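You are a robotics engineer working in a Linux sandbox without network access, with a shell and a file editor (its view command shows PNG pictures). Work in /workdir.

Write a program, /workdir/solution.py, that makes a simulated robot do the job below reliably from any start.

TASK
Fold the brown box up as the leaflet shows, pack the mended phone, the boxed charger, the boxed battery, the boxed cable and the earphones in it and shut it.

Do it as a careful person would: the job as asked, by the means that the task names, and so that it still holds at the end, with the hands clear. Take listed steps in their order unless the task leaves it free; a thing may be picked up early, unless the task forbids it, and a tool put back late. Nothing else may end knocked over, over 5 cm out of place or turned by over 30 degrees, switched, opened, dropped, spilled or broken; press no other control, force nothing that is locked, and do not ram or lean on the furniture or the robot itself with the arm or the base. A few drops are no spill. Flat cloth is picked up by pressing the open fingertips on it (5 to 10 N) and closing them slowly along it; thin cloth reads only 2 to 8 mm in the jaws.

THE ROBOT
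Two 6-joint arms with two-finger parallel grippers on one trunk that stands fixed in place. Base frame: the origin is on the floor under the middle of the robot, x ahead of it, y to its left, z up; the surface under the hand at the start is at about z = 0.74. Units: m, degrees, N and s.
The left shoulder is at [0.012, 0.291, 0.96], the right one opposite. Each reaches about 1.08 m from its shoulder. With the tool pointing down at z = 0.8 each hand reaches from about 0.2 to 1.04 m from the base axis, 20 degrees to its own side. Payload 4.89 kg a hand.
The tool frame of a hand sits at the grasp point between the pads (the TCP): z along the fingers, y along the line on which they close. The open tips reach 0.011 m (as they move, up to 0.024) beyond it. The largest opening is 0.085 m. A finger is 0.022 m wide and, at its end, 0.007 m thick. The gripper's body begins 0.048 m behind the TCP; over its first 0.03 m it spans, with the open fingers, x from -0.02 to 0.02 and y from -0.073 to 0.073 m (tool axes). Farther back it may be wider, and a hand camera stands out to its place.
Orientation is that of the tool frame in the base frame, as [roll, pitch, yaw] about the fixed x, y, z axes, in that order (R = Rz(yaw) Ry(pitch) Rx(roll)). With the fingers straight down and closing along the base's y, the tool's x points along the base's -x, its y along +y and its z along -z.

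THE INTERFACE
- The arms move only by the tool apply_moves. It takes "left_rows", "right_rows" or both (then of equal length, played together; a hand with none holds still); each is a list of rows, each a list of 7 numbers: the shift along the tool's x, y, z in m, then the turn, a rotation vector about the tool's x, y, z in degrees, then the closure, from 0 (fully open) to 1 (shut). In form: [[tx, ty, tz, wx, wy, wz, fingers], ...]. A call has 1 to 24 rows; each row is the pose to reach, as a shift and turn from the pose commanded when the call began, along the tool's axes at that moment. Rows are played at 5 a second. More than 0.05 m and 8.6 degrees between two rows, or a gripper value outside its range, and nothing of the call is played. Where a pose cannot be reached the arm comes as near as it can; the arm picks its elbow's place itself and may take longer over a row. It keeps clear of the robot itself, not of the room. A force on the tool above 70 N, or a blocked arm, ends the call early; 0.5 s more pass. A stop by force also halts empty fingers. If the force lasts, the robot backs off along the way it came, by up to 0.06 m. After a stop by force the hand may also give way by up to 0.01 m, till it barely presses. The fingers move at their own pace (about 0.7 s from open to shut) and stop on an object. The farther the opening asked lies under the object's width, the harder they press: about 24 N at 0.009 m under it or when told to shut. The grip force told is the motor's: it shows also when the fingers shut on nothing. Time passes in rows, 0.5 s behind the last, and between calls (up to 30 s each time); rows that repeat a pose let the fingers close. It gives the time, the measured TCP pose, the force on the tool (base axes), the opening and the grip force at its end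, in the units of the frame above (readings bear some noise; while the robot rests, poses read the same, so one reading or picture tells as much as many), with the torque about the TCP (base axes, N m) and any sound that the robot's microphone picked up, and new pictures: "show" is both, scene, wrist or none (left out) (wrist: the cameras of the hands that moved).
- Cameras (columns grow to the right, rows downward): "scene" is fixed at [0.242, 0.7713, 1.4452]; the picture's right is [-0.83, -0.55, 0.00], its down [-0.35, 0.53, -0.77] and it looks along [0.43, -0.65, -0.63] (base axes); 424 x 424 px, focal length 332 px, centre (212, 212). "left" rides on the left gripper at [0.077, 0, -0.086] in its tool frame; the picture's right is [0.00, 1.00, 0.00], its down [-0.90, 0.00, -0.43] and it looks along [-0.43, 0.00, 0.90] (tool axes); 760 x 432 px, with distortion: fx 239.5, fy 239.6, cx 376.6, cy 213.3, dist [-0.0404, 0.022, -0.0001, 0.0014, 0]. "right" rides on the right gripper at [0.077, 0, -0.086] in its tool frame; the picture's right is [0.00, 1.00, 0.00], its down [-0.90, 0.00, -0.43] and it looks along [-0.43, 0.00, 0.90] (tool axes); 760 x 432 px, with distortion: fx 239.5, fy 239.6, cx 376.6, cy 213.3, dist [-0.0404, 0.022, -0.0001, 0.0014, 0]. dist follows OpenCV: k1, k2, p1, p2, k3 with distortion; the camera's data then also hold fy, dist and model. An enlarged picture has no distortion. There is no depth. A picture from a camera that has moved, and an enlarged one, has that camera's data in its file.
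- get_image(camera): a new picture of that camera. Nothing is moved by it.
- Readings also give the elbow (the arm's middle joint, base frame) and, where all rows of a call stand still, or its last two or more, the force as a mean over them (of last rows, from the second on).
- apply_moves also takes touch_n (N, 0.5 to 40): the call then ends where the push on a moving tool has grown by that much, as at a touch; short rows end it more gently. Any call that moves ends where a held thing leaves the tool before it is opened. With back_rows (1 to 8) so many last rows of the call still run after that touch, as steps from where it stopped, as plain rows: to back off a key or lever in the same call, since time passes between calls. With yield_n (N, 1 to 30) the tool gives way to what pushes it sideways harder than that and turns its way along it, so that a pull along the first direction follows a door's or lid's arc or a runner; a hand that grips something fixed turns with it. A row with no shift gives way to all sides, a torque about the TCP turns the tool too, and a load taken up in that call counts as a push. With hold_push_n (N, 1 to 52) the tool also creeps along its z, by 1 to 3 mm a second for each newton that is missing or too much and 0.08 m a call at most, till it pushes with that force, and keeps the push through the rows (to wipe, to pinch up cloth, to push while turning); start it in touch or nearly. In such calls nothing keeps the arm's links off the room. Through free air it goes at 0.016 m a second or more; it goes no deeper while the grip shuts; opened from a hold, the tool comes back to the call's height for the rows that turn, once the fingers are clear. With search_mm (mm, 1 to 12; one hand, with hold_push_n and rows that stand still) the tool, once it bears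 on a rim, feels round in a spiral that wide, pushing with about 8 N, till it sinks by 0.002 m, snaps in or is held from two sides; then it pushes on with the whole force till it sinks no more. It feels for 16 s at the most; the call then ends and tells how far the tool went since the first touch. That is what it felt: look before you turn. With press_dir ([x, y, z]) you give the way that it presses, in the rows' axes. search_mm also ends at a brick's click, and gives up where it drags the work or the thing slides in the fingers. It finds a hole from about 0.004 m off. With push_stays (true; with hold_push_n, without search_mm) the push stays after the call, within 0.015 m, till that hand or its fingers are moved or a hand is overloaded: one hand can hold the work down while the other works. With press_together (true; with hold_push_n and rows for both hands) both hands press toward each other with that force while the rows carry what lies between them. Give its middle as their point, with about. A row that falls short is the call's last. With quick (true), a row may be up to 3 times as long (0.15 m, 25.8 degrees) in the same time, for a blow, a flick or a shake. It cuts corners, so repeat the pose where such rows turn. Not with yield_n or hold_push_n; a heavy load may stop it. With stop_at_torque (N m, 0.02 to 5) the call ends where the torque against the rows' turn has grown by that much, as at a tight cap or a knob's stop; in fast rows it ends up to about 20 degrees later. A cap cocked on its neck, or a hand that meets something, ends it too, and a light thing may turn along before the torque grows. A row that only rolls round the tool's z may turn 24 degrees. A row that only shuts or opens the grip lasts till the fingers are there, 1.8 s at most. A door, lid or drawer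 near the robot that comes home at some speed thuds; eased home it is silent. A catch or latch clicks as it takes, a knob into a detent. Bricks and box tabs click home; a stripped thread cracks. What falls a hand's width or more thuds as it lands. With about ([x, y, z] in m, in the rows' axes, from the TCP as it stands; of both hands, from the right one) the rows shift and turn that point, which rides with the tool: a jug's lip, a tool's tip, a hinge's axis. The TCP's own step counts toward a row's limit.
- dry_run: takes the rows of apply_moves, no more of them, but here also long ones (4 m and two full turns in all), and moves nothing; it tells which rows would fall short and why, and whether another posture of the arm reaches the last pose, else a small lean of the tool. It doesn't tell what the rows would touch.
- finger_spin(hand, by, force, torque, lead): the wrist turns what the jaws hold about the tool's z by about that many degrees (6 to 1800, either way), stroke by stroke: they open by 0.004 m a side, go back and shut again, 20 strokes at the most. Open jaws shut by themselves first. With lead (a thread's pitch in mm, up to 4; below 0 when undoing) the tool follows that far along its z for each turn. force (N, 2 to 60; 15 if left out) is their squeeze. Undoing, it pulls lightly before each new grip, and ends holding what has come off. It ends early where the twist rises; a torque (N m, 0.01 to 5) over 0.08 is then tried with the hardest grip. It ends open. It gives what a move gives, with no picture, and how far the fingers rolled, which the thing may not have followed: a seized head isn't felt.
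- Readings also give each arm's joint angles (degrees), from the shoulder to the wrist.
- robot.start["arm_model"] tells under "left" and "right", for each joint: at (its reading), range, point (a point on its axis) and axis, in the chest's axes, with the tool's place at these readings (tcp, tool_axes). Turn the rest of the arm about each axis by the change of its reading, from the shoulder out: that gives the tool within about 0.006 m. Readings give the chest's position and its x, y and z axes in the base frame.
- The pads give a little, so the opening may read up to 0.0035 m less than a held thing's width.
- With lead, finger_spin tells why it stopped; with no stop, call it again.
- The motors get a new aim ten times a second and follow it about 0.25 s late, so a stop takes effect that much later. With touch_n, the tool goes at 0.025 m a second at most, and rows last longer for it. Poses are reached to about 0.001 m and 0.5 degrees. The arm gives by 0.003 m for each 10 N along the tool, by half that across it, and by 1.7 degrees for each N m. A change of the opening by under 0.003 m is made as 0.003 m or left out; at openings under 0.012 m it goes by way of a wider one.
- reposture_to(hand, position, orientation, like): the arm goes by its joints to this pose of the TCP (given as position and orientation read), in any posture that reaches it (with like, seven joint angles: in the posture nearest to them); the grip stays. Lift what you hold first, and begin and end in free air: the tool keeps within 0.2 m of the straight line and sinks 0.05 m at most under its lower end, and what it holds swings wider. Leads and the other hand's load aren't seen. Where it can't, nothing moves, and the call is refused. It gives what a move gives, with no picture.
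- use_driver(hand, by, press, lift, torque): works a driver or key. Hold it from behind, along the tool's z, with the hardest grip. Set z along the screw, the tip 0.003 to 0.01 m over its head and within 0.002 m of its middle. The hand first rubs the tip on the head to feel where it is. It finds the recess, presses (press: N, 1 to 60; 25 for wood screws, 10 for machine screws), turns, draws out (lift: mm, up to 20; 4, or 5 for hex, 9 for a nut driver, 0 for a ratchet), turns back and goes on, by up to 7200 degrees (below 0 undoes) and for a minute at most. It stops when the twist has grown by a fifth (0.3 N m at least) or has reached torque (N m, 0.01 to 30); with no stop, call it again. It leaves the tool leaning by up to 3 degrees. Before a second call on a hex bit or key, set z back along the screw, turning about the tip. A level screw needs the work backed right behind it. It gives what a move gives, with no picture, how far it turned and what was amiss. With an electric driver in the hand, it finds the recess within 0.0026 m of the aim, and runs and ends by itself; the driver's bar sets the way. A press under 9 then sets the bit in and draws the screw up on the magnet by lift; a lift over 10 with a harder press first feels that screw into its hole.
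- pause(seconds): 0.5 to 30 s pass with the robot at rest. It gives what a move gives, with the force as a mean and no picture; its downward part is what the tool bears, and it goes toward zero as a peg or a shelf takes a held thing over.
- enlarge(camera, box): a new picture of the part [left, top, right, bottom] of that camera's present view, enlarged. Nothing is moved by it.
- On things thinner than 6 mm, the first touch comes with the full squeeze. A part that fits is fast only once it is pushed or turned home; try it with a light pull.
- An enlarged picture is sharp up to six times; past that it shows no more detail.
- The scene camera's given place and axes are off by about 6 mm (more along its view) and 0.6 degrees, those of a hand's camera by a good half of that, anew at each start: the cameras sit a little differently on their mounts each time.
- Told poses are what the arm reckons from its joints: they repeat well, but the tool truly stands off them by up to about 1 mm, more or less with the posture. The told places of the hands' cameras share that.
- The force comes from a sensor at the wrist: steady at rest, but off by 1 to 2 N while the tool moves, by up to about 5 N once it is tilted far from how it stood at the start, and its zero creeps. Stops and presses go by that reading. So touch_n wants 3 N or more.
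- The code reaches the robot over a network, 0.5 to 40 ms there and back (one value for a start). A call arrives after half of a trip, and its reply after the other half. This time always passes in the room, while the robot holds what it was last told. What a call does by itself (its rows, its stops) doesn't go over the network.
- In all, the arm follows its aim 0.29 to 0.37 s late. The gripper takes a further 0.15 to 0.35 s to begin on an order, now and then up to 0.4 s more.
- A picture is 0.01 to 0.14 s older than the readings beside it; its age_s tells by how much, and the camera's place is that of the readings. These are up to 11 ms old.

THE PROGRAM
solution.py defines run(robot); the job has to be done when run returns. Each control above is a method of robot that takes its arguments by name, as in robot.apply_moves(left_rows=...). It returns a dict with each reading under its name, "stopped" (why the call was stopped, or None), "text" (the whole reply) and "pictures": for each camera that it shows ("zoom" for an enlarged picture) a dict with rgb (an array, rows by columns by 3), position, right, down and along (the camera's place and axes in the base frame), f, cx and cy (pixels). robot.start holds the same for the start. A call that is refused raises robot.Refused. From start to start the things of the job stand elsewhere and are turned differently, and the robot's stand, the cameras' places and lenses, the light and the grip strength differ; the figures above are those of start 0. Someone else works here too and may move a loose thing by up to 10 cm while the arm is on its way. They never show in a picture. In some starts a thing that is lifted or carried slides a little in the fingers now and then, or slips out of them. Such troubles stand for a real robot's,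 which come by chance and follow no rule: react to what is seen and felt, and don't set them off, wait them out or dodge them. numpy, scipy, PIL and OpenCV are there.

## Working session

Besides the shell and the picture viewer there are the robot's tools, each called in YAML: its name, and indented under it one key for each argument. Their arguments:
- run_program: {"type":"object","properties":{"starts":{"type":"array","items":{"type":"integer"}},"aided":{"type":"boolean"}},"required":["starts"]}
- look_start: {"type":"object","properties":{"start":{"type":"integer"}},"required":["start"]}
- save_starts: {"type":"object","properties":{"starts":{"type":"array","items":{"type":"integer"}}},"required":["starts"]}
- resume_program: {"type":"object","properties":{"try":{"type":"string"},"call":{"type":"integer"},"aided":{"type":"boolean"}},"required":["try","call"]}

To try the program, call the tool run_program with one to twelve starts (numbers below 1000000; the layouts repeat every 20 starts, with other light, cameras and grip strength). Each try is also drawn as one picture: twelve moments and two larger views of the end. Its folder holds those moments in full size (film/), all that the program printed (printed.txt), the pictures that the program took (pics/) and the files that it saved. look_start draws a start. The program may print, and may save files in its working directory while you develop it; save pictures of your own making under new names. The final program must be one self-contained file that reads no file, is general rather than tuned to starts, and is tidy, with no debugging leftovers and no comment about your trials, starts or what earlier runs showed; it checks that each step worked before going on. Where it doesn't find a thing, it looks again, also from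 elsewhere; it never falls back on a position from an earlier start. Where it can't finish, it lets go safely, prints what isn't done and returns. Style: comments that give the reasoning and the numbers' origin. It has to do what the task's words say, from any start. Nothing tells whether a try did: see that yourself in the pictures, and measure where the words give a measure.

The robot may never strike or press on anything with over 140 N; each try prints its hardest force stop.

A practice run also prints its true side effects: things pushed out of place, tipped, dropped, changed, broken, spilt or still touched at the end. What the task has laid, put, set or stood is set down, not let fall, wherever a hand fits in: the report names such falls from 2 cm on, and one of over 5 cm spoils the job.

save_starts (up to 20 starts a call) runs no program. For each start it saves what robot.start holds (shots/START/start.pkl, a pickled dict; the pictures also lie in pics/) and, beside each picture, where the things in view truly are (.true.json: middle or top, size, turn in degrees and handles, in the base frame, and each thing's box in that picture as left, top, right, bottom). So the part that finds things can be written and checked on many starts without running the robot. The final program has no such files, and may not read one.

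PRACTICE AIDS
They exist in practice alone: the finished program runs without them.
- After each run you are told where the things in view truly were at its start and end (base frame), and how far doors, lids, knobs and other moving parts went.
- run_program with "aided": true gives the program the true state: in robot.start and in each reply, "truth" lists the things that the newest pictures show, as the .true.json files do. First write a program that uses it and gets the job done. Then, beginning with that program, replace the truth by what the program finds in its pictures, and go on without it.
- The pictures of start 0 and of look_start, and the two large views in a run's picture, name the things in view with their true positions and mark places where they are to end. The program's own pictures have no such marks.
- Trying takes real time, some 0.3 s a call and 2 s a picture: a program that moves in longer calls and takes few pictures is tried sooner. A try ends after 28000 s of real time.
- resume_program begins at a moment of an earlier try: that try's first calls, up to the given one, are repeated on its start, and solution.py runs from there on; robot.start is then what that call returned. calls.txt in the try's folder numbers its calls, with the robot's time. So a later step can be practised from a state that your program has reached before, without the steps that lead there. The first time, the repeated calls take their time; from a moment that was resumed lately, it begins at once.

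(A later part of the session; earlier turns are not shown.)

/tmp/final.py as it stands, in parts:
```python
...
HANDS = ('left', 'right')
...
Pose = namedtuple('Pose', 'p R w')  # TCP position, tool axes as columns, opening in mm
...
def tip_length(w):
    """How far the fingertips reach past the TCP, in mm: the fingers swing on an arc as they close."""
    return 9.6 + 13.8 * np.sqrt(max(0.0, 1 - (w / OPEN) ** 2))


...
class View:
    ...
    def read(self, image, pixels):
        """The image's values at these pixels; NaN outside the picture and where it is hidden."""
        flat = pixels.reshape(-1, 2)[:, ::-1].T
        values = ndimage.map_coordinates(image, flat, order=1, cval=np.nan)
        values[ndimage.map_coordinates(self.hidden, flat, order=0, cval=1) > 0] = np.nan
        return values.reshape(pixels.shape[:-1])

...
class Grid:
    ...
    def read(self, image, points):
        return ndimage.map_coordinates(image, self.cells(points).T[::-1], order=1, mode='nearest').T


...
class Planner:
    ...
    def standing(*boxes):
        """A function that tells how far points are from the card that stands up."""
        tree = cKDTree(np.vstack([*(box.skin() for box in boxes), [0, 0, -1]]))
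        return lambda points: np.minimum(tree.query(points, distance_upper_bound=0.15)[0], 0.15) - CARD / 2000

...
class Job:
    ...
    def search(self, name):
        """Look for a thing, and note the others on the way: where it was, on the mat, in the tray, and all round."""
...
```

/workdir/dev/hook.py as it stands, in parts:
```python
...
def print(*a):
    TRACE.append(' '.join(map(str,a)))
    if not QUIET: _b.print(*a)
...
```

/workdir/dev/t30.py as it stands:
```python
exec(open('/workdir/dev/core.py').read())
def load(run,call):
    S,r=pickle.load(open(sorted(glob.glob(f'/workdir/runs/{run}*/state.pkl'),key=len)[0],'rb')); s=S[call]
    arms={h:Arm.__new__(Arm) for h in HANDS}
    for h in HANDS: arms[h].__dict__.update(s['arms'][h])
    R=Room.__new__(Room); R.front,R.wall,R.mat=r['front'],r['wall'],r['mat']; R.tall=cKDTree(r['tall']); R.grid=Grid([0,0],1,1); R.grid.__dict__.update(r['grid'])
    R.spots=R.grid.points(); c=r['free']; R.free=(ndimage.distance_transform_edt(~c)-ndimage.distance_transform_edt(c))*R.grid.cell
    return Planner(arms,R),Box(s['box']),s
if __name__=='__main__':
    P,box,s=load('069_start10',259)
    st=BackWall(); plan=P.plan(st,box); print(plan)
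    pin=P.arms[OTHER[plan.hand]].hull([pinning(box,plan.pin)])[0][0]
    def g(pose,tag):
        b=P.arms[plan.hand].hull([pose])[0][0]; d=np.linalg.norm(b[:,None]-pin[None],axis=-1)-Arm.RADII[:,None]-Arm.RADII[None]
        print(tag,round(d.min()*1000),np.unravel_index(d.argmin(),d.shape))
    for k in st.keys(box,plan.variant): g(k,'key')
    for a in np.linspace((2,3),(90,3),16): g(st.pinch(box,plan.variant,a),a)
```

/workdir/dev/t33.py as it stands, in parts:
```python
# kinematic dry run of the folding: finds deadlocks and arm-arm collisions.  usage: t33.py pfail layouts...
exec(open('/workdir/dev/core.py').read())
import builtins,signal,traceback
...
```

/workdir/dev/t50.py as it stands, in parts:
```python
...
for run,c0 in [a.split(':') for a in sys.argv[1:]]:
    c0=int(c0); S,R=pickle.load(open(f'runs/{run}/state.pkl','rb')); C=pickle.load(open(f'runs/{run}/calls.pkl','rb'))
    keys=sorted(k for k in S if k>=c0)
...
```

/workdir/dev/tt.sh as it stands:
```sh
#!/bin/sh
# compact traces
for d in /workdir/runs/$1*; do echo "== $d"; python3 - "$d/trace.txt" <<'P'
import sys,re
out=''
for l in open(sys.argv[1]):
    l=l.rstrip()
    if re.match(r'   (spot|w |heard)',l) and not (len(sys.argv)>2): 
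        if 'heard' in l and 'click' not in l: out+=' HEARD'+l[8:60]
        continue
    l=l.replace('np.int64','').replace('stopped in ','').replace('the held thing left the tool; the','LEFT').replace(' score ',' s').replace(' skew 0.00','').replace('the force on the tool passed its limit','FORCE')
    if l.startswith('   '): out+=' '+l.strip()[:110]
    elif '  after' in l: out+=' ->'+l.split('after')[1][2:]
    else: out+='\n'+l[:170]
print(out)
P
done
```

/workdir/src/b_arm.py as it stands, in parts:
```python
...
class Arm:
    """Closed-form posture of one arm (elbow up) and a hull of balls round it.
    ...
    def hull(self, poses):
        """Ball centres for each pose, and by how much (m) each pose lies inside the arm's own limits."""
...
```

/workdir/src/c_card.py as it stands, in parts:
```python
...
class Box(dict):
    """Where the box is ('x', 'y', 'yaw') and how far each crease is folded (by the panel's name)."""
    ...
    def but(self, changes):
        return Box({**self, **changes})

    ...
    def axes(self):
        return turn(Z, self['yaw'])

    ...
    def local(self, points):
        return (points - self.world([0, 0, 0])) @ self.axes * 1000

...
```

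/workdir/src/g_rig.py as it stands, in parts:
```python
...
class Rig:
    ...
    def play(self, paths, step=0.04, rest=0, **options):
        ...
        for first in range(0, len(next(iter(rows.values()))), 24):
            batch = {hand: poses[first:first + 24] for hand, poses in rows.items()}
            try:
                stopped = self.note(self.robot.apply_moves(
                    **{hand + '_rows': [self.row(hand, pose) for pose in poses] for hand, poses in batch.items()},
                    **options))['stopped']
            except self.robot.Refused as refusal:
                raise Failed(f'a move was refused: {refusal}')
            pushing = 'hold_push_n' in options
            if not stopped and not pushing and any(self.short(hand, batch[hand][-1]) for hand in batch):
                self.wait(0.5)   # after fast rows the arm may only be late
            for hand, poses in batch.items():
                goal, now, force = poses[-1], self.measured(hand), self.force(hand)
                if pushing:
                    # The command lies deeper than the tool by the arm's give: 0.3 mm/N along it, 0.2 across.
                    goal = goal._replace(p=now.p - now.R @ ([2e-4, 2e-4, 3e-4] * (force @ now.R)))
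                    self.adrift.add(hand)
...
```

```bash
cd /workdir; for s in 53 57 47; do dev/tt.sh 092_start$s; done
```

```text
== /workdir/runs/092_start53

finding the box #0
57 survey front [1. 0.] 0.440 wall -0.585 tall 1712 err=[0.5, -0.1],-0.1
folding it #31
57 #31 left side by left s30 v0 skew 0.11 pin (-35, -70) 25 -> err=[3.9, 0.4],0.3 ls=90/88 lfe=-38/-38 lbe=-40/-38
111 #52 right side by right s24 v1 skew 0.21 pin (58, 70) 25 -> err=[0.7, -0.6],-0.4 rs=88/88 rfe=-38/-37 rbe=-37/-37 pinF30 d5
177 #76 right ears by right s35 v1 pin (58, 70) 25 -> err=[1.1, -0.7],-0.5 rs=89/89 rfe=86/-37 rbe=105/84
236 #95 left ears by left s30 v0 pin (-35, -70) 25 -> err=[3.5, 0.3],-0.0 ls=90/89 lfe=86/86 lbe=92/84 rbe=94/84
324 #123 front wall by right s18 v0 skew 0.14 pin (35, 40) 38 -> err=[1.7, -0.6],0.1 fw=49/51 wt=43/40 iw=6/6 lbe=92/84 rbe=94/84
394 #148 inner wall by right s30 v0 pin (35, 40) 25 stop 438.1 row 5 (right hand): LEFT comma -> err=[1.0, -0.8],-0.4 fw=88/89 wt=105/87 iw=92/92 lbe=92/84 rbe=94/84
466 #180 left wing by left s30 v0 skew 0.04 pin (192, -70) 25 -> err=[3.9, -0.3],0.1 wt=98/87 lbe=92/84 lw=56/59 rbe=94/84
540 #205 right wing by right s17 v3 skew 0.10 pin (160, 70) 25 -> err=[0.3, -0.2],-0.0 wt=98/87 lbe=92/84 rbe=94/84 rw=57/59
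639 relocated [-18.   1.] -0 cpu 1 err=[4.0, -0.2],0.1 wt=98/87 lbe=92/84 rbe=94/84
639 #241 flap by left s10 v4 skew 0.22 pin (160, 70) 38 -> err=[2.3, -0.6],0.2 wt=98/87 f=104/101 lbe=92/84 rbe=94/84
714 #264 back wall by left s28 v2 pin (-35, -70) 25 -> err=[3.9, -1.1],0.3 wt=98/87 bw=26/28 l=18/0 lbe=92/84 rbe=94/84
787 #291 back wall by right s30 v0 pin (-35, 40) 25 -> err=[1.1, -0.3],0.0 wt=98/87 bw=29/34 l=17/0 lbe=92/85 rbe=94/85
854 #316 back wall by right s20 v0 pin (-35, 40) 25 -> err=[1.3, 0.3],-0.4 wt=98/87 bw=38/39 l=16/0 lbe=92/85 rbe=94/86
packing it #345
940 #349 mended phone right (1, 1, -12, 4) 20 t0 (46, -38, 90) s28
972 #366 boxed charger right (1, 1, -24, 4) 20 t0 (-18, 65, 90) s24
1004 #383 boxed battery right (1, 1, 0, 4) 20 t0 (-18, -65, 90) s30
1032 #399 boxed cable right (1, 1, -12, 4) 20 t0 (-18, 0, 90) s28
1062 #415 earphones right (1, 1, 0, 4) 20 t0 (48, 44, 90) s13
shutting it #432 -> err=[4.1, 0.0],0.5 wt=98/87 bw=41/39 l=12/14 f=104/92 lbe=92/85 lw=60/59 rbe=94/86 rw=51/59 -> err=[4.8, -0.2],0.3 wt=98/87 bw=87/85 l=64/66 lw=97/87 rw=17/94 -> err=[3.8, -0.3],0.3 wt=98/87 bw=92/90 l=74/75 lw=90/87 rw=19/94 -> err=[4.0, -0.3],0.2 wt=98/87 bw=92/90 l=74/75 lw=90/87 rw=19/94 -> err=[3.9, -0.2],0.3 wt=98/87 bw=92/90 l=73/75 lw=90/87 rw=19/94 -> err=[4.0, -0.2],0.3 wt=98/87 bw=92/90 l=74/75 lw=90/87 rw=19/94 -> err=[3.8, -0.3],0.2 wt=98/87 bw=92/90 l=74/75 lw=90/87 rw=19/94
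shutting it: the lid does not stay shut
shutting it #500 -> err=[4.1, -0.4],0.3 wt=98/87 bw=92/90 l=74/75 lw=90/87 rw=19/94 -> err=[3.9, -0.3],0.2 wt=98/87 bw=92/90 l=74/75 lw=90/87 rw=19/94 -> err=[3.7, -0.7],0.4 wt=98/87 bw=92/90 l=74/75 lw=90/87 rw=19/94 -> err=[3.9, -0.2],0.3 wt=98/87 bw=92/90 l=74/75 lw=90/87 rw=19/94 -> err=[4.1, -0.3],0.3 wt=98/87 bw=92/90 l=74/75 lw=90/87 rw=19/94 -> err=[3.9, -0.4],0.3 wt=98/87 bw=92/90 l=74/75 lw=90/87 rw=19/94 -> err=[3.7, -0.4],0.1 wt=98/87 bw=92/90 l=74/75 lw=90/87 rw=18/94
shutting it: the lid does not stay shut
shutting it #553 -> err=[3.7, -0.3],0.1 wt=98/87 bw=92/90 l=74/75 lw=90/87 rw=19/94 -> err=[4.0, -0.1],0.4 wt=98/87 bw=92/90 l=74/75 lw=90/87 rw=18/94 -> err=[4.1, -0.4],0.4 wt=98/87 bw=92/90 l=74/75 lw=90/87 rw=18/94 -> err=[3.7, -0.0],0.3 wt=98/87 bw=92/90 l=74/75 lw=90/87 rw=19/94 -> err=[4.2, -0.2],0.3 wt=98/87 bw=92/90 l=74/75 lw=90/87 rw=19/94 -> err=[3.8, -0.3],0.3 wt=98/87 bw=92/90 l=73/75 lw=90/87 rw=19/94 -> err=[3.7, -0.5],0.4 wt=98/87 bw=92/90 l=74/75 lw=90/87 rw=19/94
shutting it: the lid does not stay shut
Not done: shutting it
== /workdir/runs/092_start57

finding the box #0
59 survey front [1. 0.] 0.384 wall -0.587 tall 1771 err=[0.1, 0.2],-0.0
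folding it #31
59 #31 left side by left s30 v0 skew 0.11 pin (-35, -70) 25 -> err=[0.1, 0.5],-0.0 ls=90/88 lfe=-38/-38 lbe=-41/-38
111 #52 right side by right s24 v1 skew 0.21 pin (58, 70) 25 -> err=[-0.4, -0.5],-0.2 rs=90/89 rfe=-39/-39 rbe=-38/-39 pinF31 d4
174 #76 right ears by right s36 v1 pin (58, 70) 25 TEXT right hand out of reach, approached as far as the arm can: row 2 (row 2: the arm would meet the other arm SHORT#95 r n4 F0 j[38.9, 25.0, 0.0, 87.0, 115.7, 101.3, -50.6] TEXT right hand out of reach, approached as far as the arm can: row 1 (row 1: the arm would meet the other arm SHORT#97 r n5 F0 j[38.9, 25.0, 0.0, 87.0, 115.7, 101.3, -50.6] -> err=[0.1, -0.7],0.0 rs=91/89 rfe=96/86 rbe=84/84
238 #99 left ears by left s30 v0 pin (0, -70) 25 -> err=[0.2, 1.1],0.2 ls=89/89 lfe=86/83 lbe=88/85 rfe=94/86
356 relocated [ 19. -18.] 40 cpu 6 err=[0.6, 1.2],0.5 rfe=94/86
356 #137 front wall by right s18 v0 skew 0.14 pin (35, 40) 38 -> err=[0.2, -0.4],0.2 fw=49/51 wt=43/41 iw=6/3 rfe=94/86
413 #159 inner wall by right s30 v0 pin (35, 40) 25 stop 470.6 row 1 (right hand): FORCE
inner wall: the right hand was stopped: row 1 (right hand): FORCE at 70 N (the readings are from after the stop); the commanded pose is now the measured one -> err=[0.3, -0.7],-0.3 fw=89/89 wt=34/83 iw=90/96
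477 #187 left wing by left s30 v0 skew 0.04 pin (192, -70) 25 -> err=[-0.2, -0.8],0.3 iw=90/96 lw=56/59
544 #211 right wing by right s29 v1 skew 0.04 pin (192, 70) 25 -> err=[-0.2, -0.9],0.0 iw=90/96 rw=60/60
609 #235 flap by left s13 v0 skew 0.18 pin (160, -40) 38 -> err=[0.3, -0.6],0.3 iw=90/96 f=106/102
683 #259 back wall by left s28 v2 pin (-35, -70) 25 -> err=[0.5, -0.3],0.0 iw=90/96 bw=34/34 l=12/12
packing it #287
772 #292 mended phone right (1, -1, 0, 4) 20 t0 (46, -38, 90) s29
804 #308 boxed charger right (0, 1, 0, 4) 20 t0 (-18, 0, 90) s25
834 #324 boxed battery right (1, -1, 0, (6)) 20 t0 (-18, 65, 90) s28
864 #340 boxed cable right (1, -1, 34, (9)) 20 t0 (-18, -65, 90) s17
894 #356 earphones right (1, -1, 0, (9)) 20 t0 (48, 44, 90) s14
shutting it #374 -> err=[0.6, 1.3],0.2 iw=90/96 bw=34/34 l=12/12 lw=59/59 rw=61/60 -> err=[0.1, 0.1],0.1 iw=90/96 bw=90/90 l=67/68 f=92/102 lw=90/88 rw=16/97 -> err=[0.2, 1.0],0.1 iw=90/96 bw=91/90 l=87/90 f=92/101 lw=90/88 rw=88/97 -> err=[0.2, 1.1],0.1 iw=90/96 bw=92/90 l=86/91 f=92/101 lw=90/88 rw=88/97 -> err=[0.2, 0.9],0.1 iw=90/96 bw=91/90 l=87/91 f=92/101 lw=90/88 rw=88/97 -> err=[0.2, 0.9],0.1 iw=90/96 bw=92/90 l=86/91 f=92/101 lw=90/88 rw=88/97 -> err=[0.0, 1.2],0.1 iw=90/96 bw=92/90 l=86/91 f=92/101 lw=90/88 rw=89/97
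shutting it: the lid does not stay shut
shutting it #442 -> err=[0.3, 1.0],0.1 iw=90/96 bw=92/90 l=86/91 f=92/101 lw=90/88 rw=87/97 -> err=[0.1, 1.1],0.1 iw=90/96 bw=91/90 l=87/91 f=92/101 lw=90/88 rw=88/97 -> err=[0.1, 1.1],0.1 iw=90/96 bw=92/90 l=86/91 f=92/101 lw=90/88 rw=88/97 -> err=[0.0, 1.0],0.1 iw=90/96 bw=92/90 l=85/91 f=92/101 lw=90/88 rw=91/97 -> err=[0.4, 1.2],0.1 iw=90/96 bw=92/90 l=86/91 f=92/101 lw=90/88 rw=88/97 -> err=[0.4, 0.9],0.1 iw=90/96 bw=92/90 l=86/91 f=92/101 lw=90/88 rw=88/97 -> err=[0.2, 1.0],0.1 iw=90/96 bw=92/90 l=86/91 f=92/101 lw=90/88 rw=88/97
shutting it: the lid does not stay shut
shutting it #495 -> err=[0.1, 1.0],0.1 iw=90/96 bw=92/90 l=85/91 f=92/101 lw=90/88 rw=89/97 -> err=[-0.1, 1.0],0.0 iw=90/96 bw=91/90 l=87/91 f=92/101 lw=90/88 rw=88/97 -> err=[0.2, 0.9],0.1 iw=90/96 bw=91/90 l=87/91 f=92/101 lw=90/88 rw=88/97 -> err=[0.1, 0.9],0.1 iw=90/96 bw=91/90 l=87/91 f=92/101 lw=90/88 rw=88/97 -> err=[0.2, 1.0],0.1 iw=90/96 bw=91/90 l=86/91 f=92/101 lw=90/88 rw=88/97 -> err=[0.2, 0.8],0.1 iw=90/96 bw=91/90 l=87/91 f=92/101 lw=90/88 rw=88/97 -> err=[0.3, 1.1],0.1 iw=90/96 bw=92/90 l=85/91 f=92/101 lw=90/88 rw=91/97
shutting it: the lid does not stay shut
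Not done: shutting it
== /workdir/runs/092_start47

finding the box #0
61 survey front [0.71 0.71] 0.536 wall -0.736 tall 1720 err=[-0.2, -0.7],0.5
folding it #33
61 #33 left side by left s30 v0 skew 0.11 pin (-35, -70) 25 -> err=[0.4, -0.9],0.1 ls=90/88 lfe=-38/-38 lbe=-40/-38
115 #54 right side by right s17 v3 skew 0.11 pin (0, 70) 38 -> err=[-0.0, -0.4],-0.2 rs=88/88 rfe=-38/-37 rbe=-36/0
183 #78 left ears by left s30 v0 pin (-35, -70) 25 -> err=[0.2, -0.8],-0.0 ls=91/89 lfe=84/86 lbe=85/83
359 relocated [-77. -18.] -109 cpu 73 err=[0.3, 1.2],0.4
359 #125 right ears by left s16 v1 pin (58, 40) 38 -> err=[1.1, -0.2],-0.1 rs=89/88 rfe=87/-37 rbe=85/84 pinF30 d2
434 #151 front wall by left s27 v2 skew 0.21 pin (58, 40) 38 -> err=[1.3, 0.7],0.4 fw=48/0 wt=44/43 iw=6/1 rfe=87/-37 pinF30 d2
476 #167 inner wall by left s31 v1 pin (58, 40) 38 stop 491.5 row 4 (left hand): LEFT comman stop 494.5 row 5 (left hand): LEFT comman stop 498.0 row 5 (left hand): LEFT comman stop 514.4 row 1 (left hand): FORCE a
inner wall: the left hand was stopped: row 1 (left hand): FORCE at 70 N (the readings are from after the stop); the commanded pose is now the measured one -> err=[23.3, 0.9],0.1 fw=58/0 wt=39/84 iw=71/95 rfe=87/-37
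521 #189 left wing by left s18 v2 skew 0.12 pin (160, -40) 38
left wing: the box has been moved -> err=[4.6, -0.1],0.4 fw=82/0 iw=82/95 lw=4/0 rfe=87/-37
548 #201 left wing by left s27 v3 skew 0.10 pin (160, -70) 25 TEXT left hand out of reach, approached as far as the arm can: row 23 (row 23: the arm would meet the other ar -> err=[5.5, 0.1],0.3 fw=82/0 iw=82/95 lw=56/60
687 relocated [-1. 40.] 40 cpu 11 err=[4.4, -0.7],0.1 fw=82/0 iw=82/95
687 #247 right wing by right s22 v0 skew 0.04 pin (192, 70) 25 -> err=[4.7, -0.8],0.2 fw=82/0 iw=82/95 rw=57/58
744 #268 flap by left s7 v2 skew 0.22 pin (160, -70) 38 -> err=[4.5, -0.8],0.1 fw=82/0 iw=82/95 f=110/101
867 relocated [61. -1.] 0 cpu 6 err=[5.4, -0.5],0.3 fw=82/89 iw=82/95 f=109/101
867 #308 back wall by right s9 v0 pin (-35, -70) 25 -> err=[5.2, -0.1],0.1 fw=82/89 iw=82/95 bw=39/42 l=22/0 f=109/99
999 relocated [-78. -61.] -120 cpu 76 err=[4.8, 1.6],0.5 fw=82/89 iw=82/95 f=109/99
packing it #345
1015 #350 mended phone left (1, 1, 0, 4) 20 t0 (46, -38, 90) s30
1046 #366 boxed charger left (1, 1, 0, 4) 20 t0 (-18, 65, 90) s30
1076 #382 boxed battery left (1, 1, 12, 4) 20 t0 (-18, -65, 90) s21
1110 #399 boxed cable left (1, -1, -34, 4) 20 t9 (-18, 0, 90) s-3
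1143 #416 earphones left (0, -1, 24, 4) 20 t0 (48, 44, 0) s6
shutting it #434 -> err=[4.7, 1.2],0.3 fw=82/89 iw=82/95 bw=48/42 l=9/15 f=109/99 lw=58/60 rw=54/58 -> err=[4.8, 1.0],0.1 fw=82/89 iw=82/95 bw=93/86 l=59/65 f=92/99 lw=22/87 rw=87/88 -> err=[4.5, 1.1],0.0 fw=82/89 iw=82/95 bw=97/90 l=83/91 f=92/99 lw=89/88 rw=90/88 -> err=[4.4, 1.4],0.0 fw=82/89 iw=82/95 bw=96/90 l=83/91 f=92/99 lw=89/88 rw=90/88 -> err=[4.3, 1.3],-0.0 fw=82/89 iw=82/95 bw=97/90 l=83/91 f=92/99 lw=88/88 rw=90/88 -> err=[4.6, 1.1],-0.1 fw=82/89 iw=82/95 bw=97/90 l=83/91 f=92/99 lw=89/88 rw=90/88 -> err=[4.4, 1.4],-0.0 fw=82/89 iw=82/95 bw=97/90 l=83/91 f=92/99 lw=89/88 rw=90/88
shutting it: the lid does not stay shut
shutting it #502 -> err=[4.5, 1.6],-0.0 fw=82/89 iw=82/95 bw=96/90 l=83/91 f=92/99 lw=88/88 rw=90/88 -> err=[4.6, 1.0],-0.0 fw=82/89 iw=82/95 bw=97/90 l=83/91 f=92/99 lw=89/88 rw=90/88 -> err=[4.5, 1.2],-0.0 fw=82/89 iw=82/95 bw=97/90 l=83/91 f=92/99 lw=89/88 rw=90/88 -> err=[4.5, 1.3],-0.0 fw=82/89 iw=82/95 bw=97/90 l=83/91 f=92/99 lw=89/88 rw=90/88 -> err=[4.5, 1.0],-0.0 fw=82/89 iw=82/95 bw=97/90 l=83/91 f=92/99 lw=89/88 rw=90/88 -> err=[4.5, 1.0],-0.1 fw=82/89 iw=82/95 bw=97/90 l=83/91 f=92/99 lw=89/88 rw=90/88 -> err=[4.4, 1.2],0.0 fw=82/89 iw=82/95 bw=97/90 l=83/91 f=92/99 lw=89/88 rw=90/88
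shutting it: the lid does not stay shut
shutting it #557 -> err=[4.4, 1.1],-0.0 fw=82/89 iw=82/95 bw=97/90 l=83/91 f=92/99 lw=88/88 rw=90/88 -> err=[4.4, 1.1],-0.1 fw=82/89 iw=82/95 bw=97/90 l=83/91 f=92/99 lw=89/88 rw=90/88 -> err=[4.4, 1.1],-0.0 fw=82/89 iw=82/95 bw=97/90 l=83/91 f=92/99 lw=89/88 rw=90/88 -> err=[4.4, 1.2],-0.0 fw=82/89 iw=82/95 bw=97/90 l=83/91 f=92/99 lw=89/88 rw=90/88 -> err=[4.5, 1.3],0.0 fw=82/89 iw=82/95 bw=97/90 l=83/91 f=92/99 lw=89/88 rw=90/88 -> err=[4.4, 1.4],-0.0 fw=82/89 iw=82/95 bw=96/90 l=83/91 f=92/99 lw=89/88 rw=90/88 -> err=[4.4, 1.2],-0.0 fw=82/89 iw=82/95 bw=97/90 l=83/91 f=92/99 lw=90/88 rw=90/88
shutting it: the lid does not stay shut
Not done: shutting it
```

```bash
cd /workdir && cat > dev/t51.py <<'E'
exec(open('/workdir/dev/core.py').read())
import re
for run in sys.argv[1:]:
    tr=open(f'runs/{run}/trace.txt').read()
    c0=int(re.search(r'#(\d+) inner wall by',tr).group(1)); hand=re.search(r'inner wall by (\w+)',tr).group(1)
    S,R=pickle.load(open(f'runs/{run}/state.pkl','rb')); C=pickle.load(open(f'runs/{run}/calls.pkl','rb'))
    nxt=min(k for k in S if k>c0); box=Box(S[c0]['box']); print(run,hand,c0,nxt)
    on=False
    for call,t,goal,o,r,meas,text in C:
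        if c0<call<=nxt and hand in goal:
            m=Pose(*meas[hand]); g=Pose(*goal[hand])
            if m.w<14: on=True
            if not on or box.local(m.p)[2]>150: continue
            F=np.array(eval(re.search(hand+r'_ft_force: (\[.*\])',text).group(1)))@box.axes
            h=re.search(r'heard: (.*)',text)
            print('  ',call,t,'tip',box.local(m.p+m.R[:,2]*tip_length(m.w)/1000).round(1),f'w{m.w:.1f}/{g.w:.0f}','F',F.round(0),{k:v for k,v in o.items() if k in('hold_push_n','touch_n')},(r or '')[:50].replace('stopped in ',''),h.group(1)[:40] if h else '')
E
python3 dev/t51.py 092_start50 092_start57 092_start49 092_start42; grep -h FORCE -B1 <(dev/tt.sh 092_start4[13]) | cut -c1-250
```

```text
092_start50 right 157 177
   169 454.4 tip [-79.6  -0.6  15.6] w9.6/0 F [-1. -3.  1.] {}  
   170 457.3 tip [-79.6  -0.9  14.9] w9.9/0 F [-4.  3. 28.] {'hold_push_n': 28}  
   171 460.2 tip [-79.5  -1.1  12.8] w9.6/0 F [-5.  6. 37.] {'hold_push_n': 38}  click, click
   172 461.3 tip [-79.4   0.1   2.6] w28.1/30 F [2. 0. 3.] {} row 1 (right hand): the force on the to 
   173 463.4 tip [-79.7   0.3  83.1] w29.6/30 F [-0. -0. -1.] {}  
092_start57 right 159 187
   177 459.4 tip [-80.6   1.   17. ] w13.6/5 F [ 7.  1. -0.] {}  
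   178 461.1 tip [-78.9   1.3  15.9] w9.1/0 F [ 9.  1. -2.] {}  
   179 463.9 tip [-78.8   1.3  15.7] w9.1/0 F [ 1.  0. 28.] {'hold_push_n': 28}  
   180 466.8 tip [-78.9   1.2  15.1] w9.1/0 F [-2. -0. 38.] {'hold_push_n': 38}  
   181 469.7 tip [-78.9   1.2  10.9] w9.1/0 F [-5. -1. 48.] {'hold_push_n': 50}  click, click
   182 470.6 tip [-78.5   1.5   3.4] w17.9/30 F [4. 0. 4.] {} row 1 (right hand): the force on the to 
   183 472.7 tip [-79.3   0.8  82. ] w29.6/30 F [-0.  1.  0.] {}  
092_start49 right 146 176
   164 427.4 tip [-78.4  -0.7  19.8] w9.9/0 F [ 5. -2.  2.] {}  
   165 430.3 tip [-78.3  -0.7  19.5] w9.6/0 F [ 1. -2. 27.] {'hold_push_n': 28}  
   166 433.2 tip [-78.4  -0.7  18. ] w9.9/0 F [-3. -3. 39.] {'hold_push_n': 38}  click, click
   167 435.0 tip [-81.8  -0.4   4.3] w30.1/30 F [-2. -1.  3.] {}  
   168 436.3 tip [-82.   -0.4  63.9] w29.4/30 F [-0. -0. -0.] {}  
   169 437.8 tip [-80.1  -0.2  61.7] w0.0/0 F [-0. -0. -0.] {}  
   170 439.6 tip [-80.2  -0.2  49.5] w0.0/0 F [-0. -0.  0.] {'touch_n': 5} row 6 (right hand): the force on the to 
   171 442.2 tip [-79.1  -0.2  48.4] w0.0/0 F [-6. -2. 22.] {'hold_push_n': 23}  
   172 443.5 tip [-81.2  -0.   79.7] w0.0/0 F [-0.  0. -1.] {}  
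092_start42 left 149 180
   151 407.6 tip [33.5 40.1 81.4] w0.0/0 F [-1.  1.  4.] {}  
   159 434.0 tip [-154.    -0.8  111.9] w50.2/50 F [ 0. -0. -0.] {}  
   160 435.9 tip [-153.8   -0.9   81.9] w50.2/50 F [ 1. -1. -0.] {'touch_n': 5}  
   162 444.2 tip [-59.2   0.   36.6] w46.9/46 F [ 0. -1.  4.] {'touch_n': 25}  
   163 445.9 tip [-60.6   0.   31.3] w47.2/45 F [1. 2. 5.] {'touch_n': 25}  
   164 447.6 tip [-64.2   0.1  23.3] w43.9/42 F [ 2. -1.  6.] {'touch_n': 25}  
   165 449.3 tip [-68.6   0.2  15.2] w36.0/35 F [ 1. -3.  1.] {'touch_n': 25} row 5 (left hand): the held thing left  
   166 450.6 tip [-69.8   0.4  14.6] w35.3/35 F [2. 1. 4.] {'touch_n': 25}  
   167 452.9 tip [-73.5   0.   15.3] w26.4/20 F [-2.  0.  2.] {}  
   168 454.8 tip [-79.1  -0.   16.5] w14.9/11 F [-1.  0.  2.] {}  
   169 456.7 tip [-76.9  -0.2  16.1] w10.9/0 F [5. 2. 0.] {}  
   170 459.6 tip [-76.9  -0.6  12.7] w10.9/0 F [-2.  2. 27.] {'hold_push_n': 28}  click, click
   171 461.5 tip [-79.6  -0.4   3.5] w31.4/30 F [-0.  0.  5.] {}  
   172 462.8 tip [-79.3   0.3  61.4] w30.4/30 F [-0. -1. -1.] {}  
   173 464.2 tip [-76.3  -0.6  62.6] w0.0/0 F [-0.  1. -0.] {}  
   174 466.2 tip [-76.7  -1.1  49.4] w0.0/0 F [-2. -2.  1.] {'touch_n': 5} row 7 (left hand): the force on the too 
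   175 468.9 tip [-75.3  -1.2  48. ] w0.0/0 F [-5.  2. 23.] {'hold_push_n': 23}  
   176 470.2 tip [-78.4   0.7  78.3] w0.0/0 F [-0. -1. -1.] {}  
361 #139 front wall by left s7 v4 skew 0.04 pin (35, 40) 38 -> err=[0.8, -1.5],0.0 fw=49/51 wt=42/43 iw=5/1 pinF30 d3
438 #164 inner wall by left s28 v2 pin (35, 40) 38 stop 454.9 row 5 (left hand): LEFT comman stop 458.1 row 5 (left hand): LEFT comman stop 474.6 row 1 (left hand): FORCE a
inner wall: the left hand was stopped: row 1 (left hand): FORCE at 70 N (the readings are from after the stop); the commanded pose is now the measured one -> err=[1.3, -0.5],-0.3 fw=89/89 wt=78/84 iw=5/95
--
folding it #31
57 #31 left side by left s30 v0 skew 0.11 pin (-35, -70) 25 stop 98.1 row 18 (right hand): FORCE
```

```bash
cd /workdir && cat > dev/t52.py <<'E'
exec(open('/workdir/dev/core.py').read())
L=pickle.load(open(f'runs/{sys.argv[1]}/log.pkl','rb')); name=sys.argv[2]; last=None
for i,l in enumerate(L):
    t=l['truth'].get(name)
    if t and t['stamp']!=last: last=t['stamp']; print(i,l['t'],l['camera'],l['by'][-3:],t.get('now'))
E
python3 dev/t52.py 092_start53 'brown box lid flap' | tail -32 | head -24
```

```text
89 1232.4 left ['inspect', 'inspect', 'look'] 92.4
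90 1236.2 left ['inspect', 'inspect', 'look'] 92.4
91 1254.8 left ['inspect', 'inspect', 'look'] 92.3
92 1258.6 left ['inspect', 'inspect', 'look'] 92.3
93 1265.6 left ['inspect', 'inspect', 'look'] 92.3
94 1269.4 left ['inspect', 'inspect', 'look'] 92.3
95 1287.2 left ['inspect', 'inspect', 'look'] 92.3
96 1291.0 left ['inspect', 'inspect', 'look'] 92.3
97 1308.7 left ['inspect', 'inspect', 'look'] 92.3
98 1312.4 left ['inspect', 'inspect', 'look'] 92.3
99 1330.1 left ['inspect', 'inspect', 'look'] 92.2
100 1333.8 left ['inspect', 'inspect', 'look'] 92.2
101 1351.5 left ['inspect', 'inspect', 'look'] 92.2
102 1355.2 left ['inspect', 'inspect', 'look'] 92.2
103 1372.9 left ['inspect', 'inspect', 'look'] 92.2
104 1376.7 left ['inspect', 'inspect', 'look'] 92.2
105 1394.3 left ['inspect', 'inspect', 'look'] 92.1
106 1398.1 left ['inspect', 'inspect', 'look'] 92.1
107 1405.0 left ['inspect', 'inspect', 'look'] 92.1
108 1408.8 left ['inspect', 'inspect', 'look'] 92.1
109 1426.4 left ['inspect', 'inspect', 'look'] 92.1
110 1430.2 left ['inspect', 'inspect', 'look'] 92.1
111 1447.8 left ['inspect', 'inspect', 'look'] 92.1
112 1451.5 left ['inspect', 'inspect', 'look'] 92.1
```

```bash
cd /workdir && python3 dev/t52.py 092_start53 'brown box lid flap' | awk '$2>600 && $2<1130'; dev/tt.sh 092_start43 | head -12 | cut -c1-400; python3 - <<'E'
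exec(open('/workdir/dev/core.py').read())
import re
run='092_start43'
S,R=pickle.load(open(f'runs/{run}/state.pkl','rb')); C=pickle.load(open(f'runs/{run}/calls.pkl','rb')); box=Box(S[31]['box'])
for call,t,goal,o,r,meas,text in C:
    if 31<call<=56:
        print(call,t,list(goal),{h[0]:(box.local(Pose(*meas[h]).p+Pose(*meas[h]).R[:,2]*tip_length(Pose(*meas[h]).w)/1000).round(0).tolist(),(np.array(eval(re.search(h+r'_ft_force: (\[.*\])',text).group(1)))@box.axes).round(0).tolist()) for h in HANDS},{k:v for k,v in o.items() if k in('hold_push_n','touch_n')},(r or '')[:40])
E
```

```text
36 605.6 right ['inspect', 'inspect', 'look'] 0.0
37 607.4 right ['inspect', 'inspect', 'look'] 0.0
38 638.6 left ['inspect', 'inspect', 'look'] 0.0
39 662.5 left ['inspect', 'inspect', 'look'] 0.0
40 711.4 left ['inspect', 'inspect', 'look'] 100.7
41 713.6 left ['inspect', 'inspect', 'look'] 100.7
51 935.6 right ['pack', 'overlook', 'look'] 92.5
54 957.8 scene ['pack', 'bring', 'place'] 92.5
55 967.5 right ['main', 'pack', 'bring'] 92.5
57 989.9 right ['pack', 'bring', 'place'] 92.5
60 1004.3 right ['pack', 'bring', 'approach'] 92.5
68 1062.1 right ['pack', 'bring', 'approach'] 92.5
72 1090.0 right ['unpacked', 'overlook', 'look'] 92.5
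73 1099.5 left ['inspect', 'inspect', 'look'] 92.5
74 1102.6 left ['inspect', 'inspect', 'look'] 92.5
75 1125.3 left ['main', 'shut', 'carry'] 92.5
76 1125.3 right ['main', 'shut', 'carry'] 92.5
77 1125.3 scene ['main', 'shut', 'carry'] 92.5
78 1129.4 left ['main', 'shut', 'carry'] 92.5
79 1129.4 right ['main', 'shut', 'carry'] 92.5
80 1129.4 scene ['main', 'shut', 'carry'] 92.5
== /workdir/runs/092_start43

finding the box #0
57 survey front [1. 0.] 0.336 wall -0.584 tall 1569 err=[-1.7, -0.2],-0.1
folding it #31
57 #31 left side by left s30 v0 skew 0.11 pin (-35, -70) 25 stop 98.1 row 18 (right hand): FORCE
left side: the left side caught on something -> err=[0.3, 1.4],-0.2 ls=71/70 lfe=-2/-1 lbe=-2/-1
104 #51 right side by right s29 v1 skew 0.11 pin (35, 70) 25 -> err=[-1.1, -0.2],0.5 rs=89/88 rfe=-38/-38 rbe=-38/-38
164 #75 left side by left s24 v1 skew 0.21 pin (58, -70) 25 -> err=[0.3, 2.0],-0.0 ls=90/89 lfe=-39/-38 lbe=-37/-38 pinF29 d5
215 #93 left ears by left s38 v0 pin (58, -70) 25 -> err=[0.6, 1.5],0.1 ls=90/90 lfe=89/-38 lbe=86/86
275 #112 right ears by right s29 v0 pin (0, 40) 25 -> err=[-1.2, 0.2],0.3 rs=89/89 rfe=87/84 rbe=82/84
383 relocated [42.  3.] 0 cpu 1 err=[0.5, 1.9],-0.1
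32 62.8 ['right'] {'l': ([137.0, 444.0, 290.0], [1.0, 0.0, -0.0]), 'r': ([-36.0, -69.0, 75.0], [1.0, -0.0, -0.0])} {} 
33 66.1 ['right'] {'l': ([138.0, 444.0, 290.0], [0.0, 0.0, -0.0]), 'r': ([-35.0, -70.0, 13.0], [0.0, -1.0, 1.0])} {'touch_n': 5} 
34 67.8 ['right'] {'l': ([138.0, 444.0, 290.0], [1.0, 0.0, -0.0]), 'r': ([-35.0, -70.0, 7.0], [0.0, -0.0, 1.0])} {'touch_n': 3} stopped in row 6 (right hand): the force
35 71.0 ['right'] {'l': ([137.0, 445.0, 291.0], [0.0, 0.0, -0.0]), 'r': ([-35.0, -70.0, 6.0], [-4.0, 1.0, 31.0])} {'hold_push_n': 30} 
36 74.5 ['left'] {'l': ([41.0, 34.0, 160.0], [1.0, 0.0, 0.0]), 'r': ([-35.0, -70.0, 6.0], [-3.0, 2.0, 31.0])} {} 
38 76.7 ['left'] {'l': ([4.0, 124.0, 78.0], [0.0, -0.0, -1.0]), 'r': ([-35.0, -70.0, 6.0], [-3.0, 1.0, 31.0])} {} 
39 77.7 ['left'] {'l': ([3.0, 121.0, 15.0], [1.0, 1.0, -0.0]), 'r': ([-35.0, -70.0, 6.0], [-3.0, 2.0, 31.0])} {} 
40 79.9 ['left'] {'l': ([3.0, 121.0, 4.0], [0.0, -0.0, 0.0]), 'r': ([-35.0, -70.0, 6.0], [-3.0, 1.0, 30.0])} {'touch_n': 3} stopped in row 8 (left hand): the force 
41 82.9 ['left'] {'l': ([3.0, 113.0, 3.0], [2.0, 13.0, 2.0]), 'r': ([-35.0, -70.0, 6.0], [-3.0, -0.0, 31.0])} {'hold_push_n': 13} 
42 88.0 ['left'] {'l': ([4.0, 99.0, 35.0], [2.0, 11.0, 3.0]), 'r': ([-35.0, -71.0, 6.0], [-3.0, -2.0, 31.0])} {} 
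43 89.7 ['left'] {'l': ([4.0, 124.0, 35.0], [1.0, -0.0, -0.0]), 'r': ([-35.0, -71.0, 6.0], [-3.0, -2.0, 31.0])} {} 
44 90.9 ['left'] {'l': ([3.0, 125.0, 6.0], [0.0, 0.0, -0.0]), 'r': ([-35.0, -71.0, 6.0], [-3.0, -2.0, 31.0])} {} 
45 93.5 ['left'] {'l': ([3.0, 110.0, 6.0], [1.0, 0.0, -1.0]), 'r': ([-35.0, -71.0, 6.0], [-3.0, -2.0, 31.0])} {'touch_n': 3} stopped in row 10 (left hand): the force
46 98.1 ['left'] {'l': ([4.0, 42.0, 28.0], [-0.0, 1.0, 4.0]), 'r': ([-35.0, -72.0, 7.0], [-2.0, -0.0, 4.0])} {'touch_n': 40} stopped in row 18 (right hand): the forc
47 100.0 ['left'] {'l': ([5.0, 42.0, 94.0], [1.0, 0.0, -1.0]), 'r': ([-34.0, -73.0, 7.0], [-0.0, -1.0, 4.0])} {} 
48 102.1 ['left'] {'l': ([6.0, 12.0, 176.0], [0.0, 1.0, 0.0]), 'r': ([-34.0, -72.0, 7.0], [-0.0, -1.0, 4.0])} {} 
50 104.1 ['left'] {'l': ([79.0, 60.0, 148.0], [1.0, 0.0, -1.0]), 'r': ([-34.0, -72.0, 7.0], [-1.0, -1.0, 4.0])} {} 
52 109.2 ['left'] {'l': ([39.0, 422.0, 286.0], [1.0, 0.0, -1.0]), 'r': ([-34.0, -72.0, 7.0], [0.0, -1.0, 4.0])} {} 
53 111.2 ['right'] {'l': ([39.0, 422.0, 286.0], [1.0, 0.0, -1.0]), 'r': ([-35.0, -72.0, 92.0], [0.0, -1.0, 0.0])} {} 
54 114.1 ['right'] {'l': ([39.0, 422.0, 286.0], [1.0, 0.0, -1.0]), 'r': ([-131.0, -278.0, 290.0], [1.0, 1.0, 0.0])} {} 
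55 118.8 ['left'] {'l': ([41.0, 61.0, 74.0], [0.0, -0.0, -0.0]), 'r': ([-131.0, -278.0, 290.0], [1.0, 1.0, -0.0])} {} 
56 122.1 ['left'] {'l': ([41.0, 61.0, 12.0], [1.0, 0.0, -0.0]), 'r': ([-131.0, -278.0, 290.0], [1.0, 1.0, -0.0])} {'touch_n': 5} 
```

```bash
cd /workdir && cat src/b_arm.py | sed -n 1,84p; python3 - <<'E'
exec(open('/workdir/dev/t30.py').read().split("if __name__")[0])
import re
run='092_start53'
P,box,s=load(run,264)
C=pickle.load(open(f'runs/{run}/calls.pkl','rb'))
for call,t,goal,o,r,meas,text in C:
    if 264<call<=348:
        print(call,t,list(goal)[0][0],{h[0]:(box.local(Pose(*meas[h]).p).round(0).astype(int).tolist(),(np.array(eval(re.search(h+r'_ft_force: (\[.*\])',text).group(1)))@box.axes).round(0).astype(int).tolist()) for h in HANDS},(r or '')[:10]) if 0 else 0
        if 'hold_push_n' in o:
            h=list(goal)[0]; m=Pose(*meas[h]); balls=P.arms[h].hull([m])[0][0]
            for a in ((90,3),(72,20),(55,38),(90,10)):
                b=box.but({'back wall':a[0],'lid':a[1]}); g=P.standing(b)(balls)-Arm.RADII
                print(call,h,a,(box.axes.T@m.R[:,2]).round(2),round(g.min()*1000),g.argmin(),len(g))
C=pickle.load(open(f'runs/092_start43/calls.pkl','rb'))
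print([c[-1] for c in C if c[0]==46][0][:1500])
E
```

```text
# ---------------------------------------------------------------------------------------------- arms

class Arm:
    """Closed-form posture of one arm (elbow up) and a hull of balls round it.

    The robot keeps clear of itself but not of the room, and its wrist stands out 0.19 m sideways from
    the tool, so poses are checked against this hull before they are used.
    """
    UPPER, FORE, WRIST, TOOL, OFFSET = 0.425, 0.392, 0.1, 0.242, 0.134   # from robot.start['arm_model']
    RADII = np.array([.056] * 4 + [.058] * 2 + [.042] * 6 + [.043] * 7 + [.042, .028]
                     + [.022] * 2 + [.017] * 2 + [.010] * 2 + [.009] * 2)
    # Between the two arms the robot itself insists on more room than that; the extra was sounded with dry_run.
    BERTH = RADII + np.repeat([.03, .012, .014, .006, 0], [4, 8, 7, 4, 6])
    LINKS, FOREARM, HAND, ALL_BUT_TIPS = slice(0, 16), slice(6, 13), slice(19, None), slice(0, -4)

    def __init__(self, start, name):
        self.base = np.array(start['chest position']) + start['arm_model'][name]['point'][0]
        self.inward = -1.0 if name == 'left' else 1.0

    def plane(self, p, z):
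        """The wrist centre, the arm plane's forward and inward directions and the fifth joint's axis."""
        wrist = p - self.TOOL * z
        d = wrist - self.base
        far = np.maximum(np.hypot(d[..., 0], d[..., 1]), self.OFFSET)
        swing = np.arctan2(d[..., 1], d[..., 0]) - self.inward * np.arcsin(self.OFFSET / far)
        ahead = np.stack([np.cos(swing), np.sin(swing), 0 * swing], -1)
        left = np.cross(Z, ahead)
        return wrist, ahead, self.inward * left, unit(np.cross(z, left))

    def roll(self, p, R):
        """The last joint's angle: 0 with the camera toward the arm."""
        axis, x, z = self.plane(p, R[..., 2])[3], R[..., 0], R[..., 2]
        return np.degrees(np.arctan2((np.cross(-axis, x) * z).sum(-1), (-axis * x).sum(-1)))

    def hull(self, poses):
        """Ball centres for each pose, and by how much (m) each pose lies inside the arm's own limits."""
        p, R = np.array([q.p for q in poses]), np.array([q.R for q in poses])
        half = np.array([[q.w / 2000] for q in poses])
        y, z = R[..., 1], R[..., 2]
        wrist, ahead, inward, axis = self.plane(p, z)
        d = wrist - self.WRIST * axis - self.base
        out, up = (d * ahead).sum(-1), d[:, 2]
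        span = np.hypot(out, up)
        rise = np.arctan2(up, out) + np.arccos(np.clip(
            (self.UPPER ** 2 + span ** 2 - self.FORE ** 2) / (2 * self.UPPER * span), -1, 1))
        elbow = self.base + self.UPPER * (np.cos(rise)[:, None] * ahead + np.sin(rise)[:, None] * Z)
        end = self.base + out[:, None] * ahead + up[:, None] * Z
        balls = [self.base + k * (elbow - self.base) + 0.138 * inward for k in (0.4, 0.6, 0.8, 1.0)]
        balls += [elbow + k * inward for k in (0.027, 0.085)]
        balls += [elbow + k * (end - elbow) + 0.007 * inward for k in np.arange(1, 7) / 7]
        balls += [end + k * inward for k in (-0.013, 0.035, 0.085, 0.134)]
        balls += [wrist - 0.05 * axis, wrist - 0.015 * z, wrist + 0.06 * z, p - 0.095 * z]
        balls += [p + R @ CAMERA - 0.006 * z]
        tip = p + z * [[tip_length(q.w) / 1000] for q in poses]
        for back, wide in ((0.088, 0.028 + half / 2), (0.058, 0.016 + half),
                           (0.03, 0.004 + half), (0.009, 0.002 + half)):
            balls += [tip - back * z + wide * y, tip - back * z - wide * y]
        balls = np.stack(balls, 1)
        # The robot keeps a hand 0.025 m from its own forearm and shoulder, as dry_run shows.
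        near = np.concatenate([balls[:, self.FOREARM], (self.base + 0.138 * inward)[:, None]], 1)
        own = gaps(balls[:, self.HAND], near, self.RADII[self.HAND], np.append(self.RADII[self.FOREARM], 0.056)) - 0.025
        # The elbow stays 15 degrees short of straight and the last joint 10 degrees short of its stops.
        return balls, np.min([0.81 - span, span - 0.2, (165 - abs(self.roll(p, R))) / 1000, own], 0)

    def line(self, a, b):
        """Poses from a to b, one per row, that take the last joint the way round that it can go."""
        rolls = self.roll(a.p, a.R), self.roll(b.p, b.R)
        count = 1
        while True:
            k = np.arange(count + 1)[:, None] / count
            p, z = a.p + k * (b.p - a.p), unit(a.R[:, 2] + k * (b.R[:, 2] - a.R[:, 2]))
            axis, roll = self.plane(p, z)[3], np.radians(rolls[0] + k * (rolls[1] - rolls[0]))
            x = -axis * np.cos(roll) - np.cross(z, axis) * np.sin(roll)
            R = np.stack([x, np.cross(z, x), z], -1)
            if np.linalg.norm(p[1] - p[0]) <= 0.04 and max(map(angle_between, R, R[1:])) <= 7.5:
                return [Pose(pi, Ri, b.w) for pi, Ri in zip(p[1:], R[1:])]
            count += 1 + count // 8


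def gaps(a, b, radii_a=Arm.BERTH, radii_b=Arm.BERTH):
    """The narrowest gap between two sets of balls, by default the two arms; leading axes broadcast."""
    d = np.linalg.norm(a[..., :, None, :] - b[..., None, :, :], axis=-1)
    return (d - radii_a[:, None] - radii_b).min((-1, -2))

272 right (90, 3) [-0.42 -0.01 -0.91] -30 18 29
272 right (72, 20) [-0.42 -0.01 -0.91] -38 18 29
272 right (55, 38) [-0.42 -0.01 -0.91] -27 18 29
272 right (90, 10) [-0.42 -0.01 -0.91] -39 18 29
298 left (90, 3) [-0.42 -0.02 -0.91] -33 18 29
298 left (72, 20) [-0.42 -0.02 -0.91] -36 18 29
298 left (55, 38) [-0.42 -0.02 -0.91] -24 18 29
298 left (90, 10) [-0.42 -0.02 -0.91] -37 18 29
323 left (90, 3) [-0.3 -0.3 -0.9] -18 18 29
323 left (72, 20) [-0.3 -0.3 -0.9] -3 18 29
323 left (55, 38) [-0.3 -0.3 -0.9] 7 18 29
323 left (90, 10) [-0.3 -0.3 -0.9] -28 18 29
t: 98.1
left_position: [0.4717, -0.0038, 0.7775]
left_orientation: [-178.5, 0.1, -160.4]
left_ft_force: [-0.4, 0.7, 4.3]
left_wrist_torque: [0.19, 0.11, 0.01]
left_grip_width: 0.0852
left_grip_force: 0.0
left_joint angles: [32.4, 31.6, 0.0, 109.4, 142.2, 89.2, 51.9]
left_elbow: [0.2451, 0.295, 1.3222]
right_position: [0.4695, -0.1336, 0.7684]
right_orientation: [-179.7, 24.8, -115.3]
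right_ft_force: [-1.8, -1.1, 4.5]
right_wrist_torque: [-0.09, 0.12, 0.01]
right_grip_width: 0.0
right_grip_force: 24.7
right_joint angles: [9.2, 26.6, 0.0, 137.9, 179.4, 69.9, -52.8]
right_elbow: [0.247, -0.3829, 1.3401]
left joints allow a turn about the tool's z of: [220.0, -120.0]
chest position: [-0.0, 0.0, 0.96]
chest axes: [[1.0, 0.0, 0.0001], [0.0, 1.0, -0.0001], [-0.0001, 0.0001, 1.0]]
stops so far: 1, the hardest at 70 N
stopped in row 18 (right hand): the force on the tool passed its limit at 70 N (the readings are from after the stop); the commanded pose is now the measured one
```

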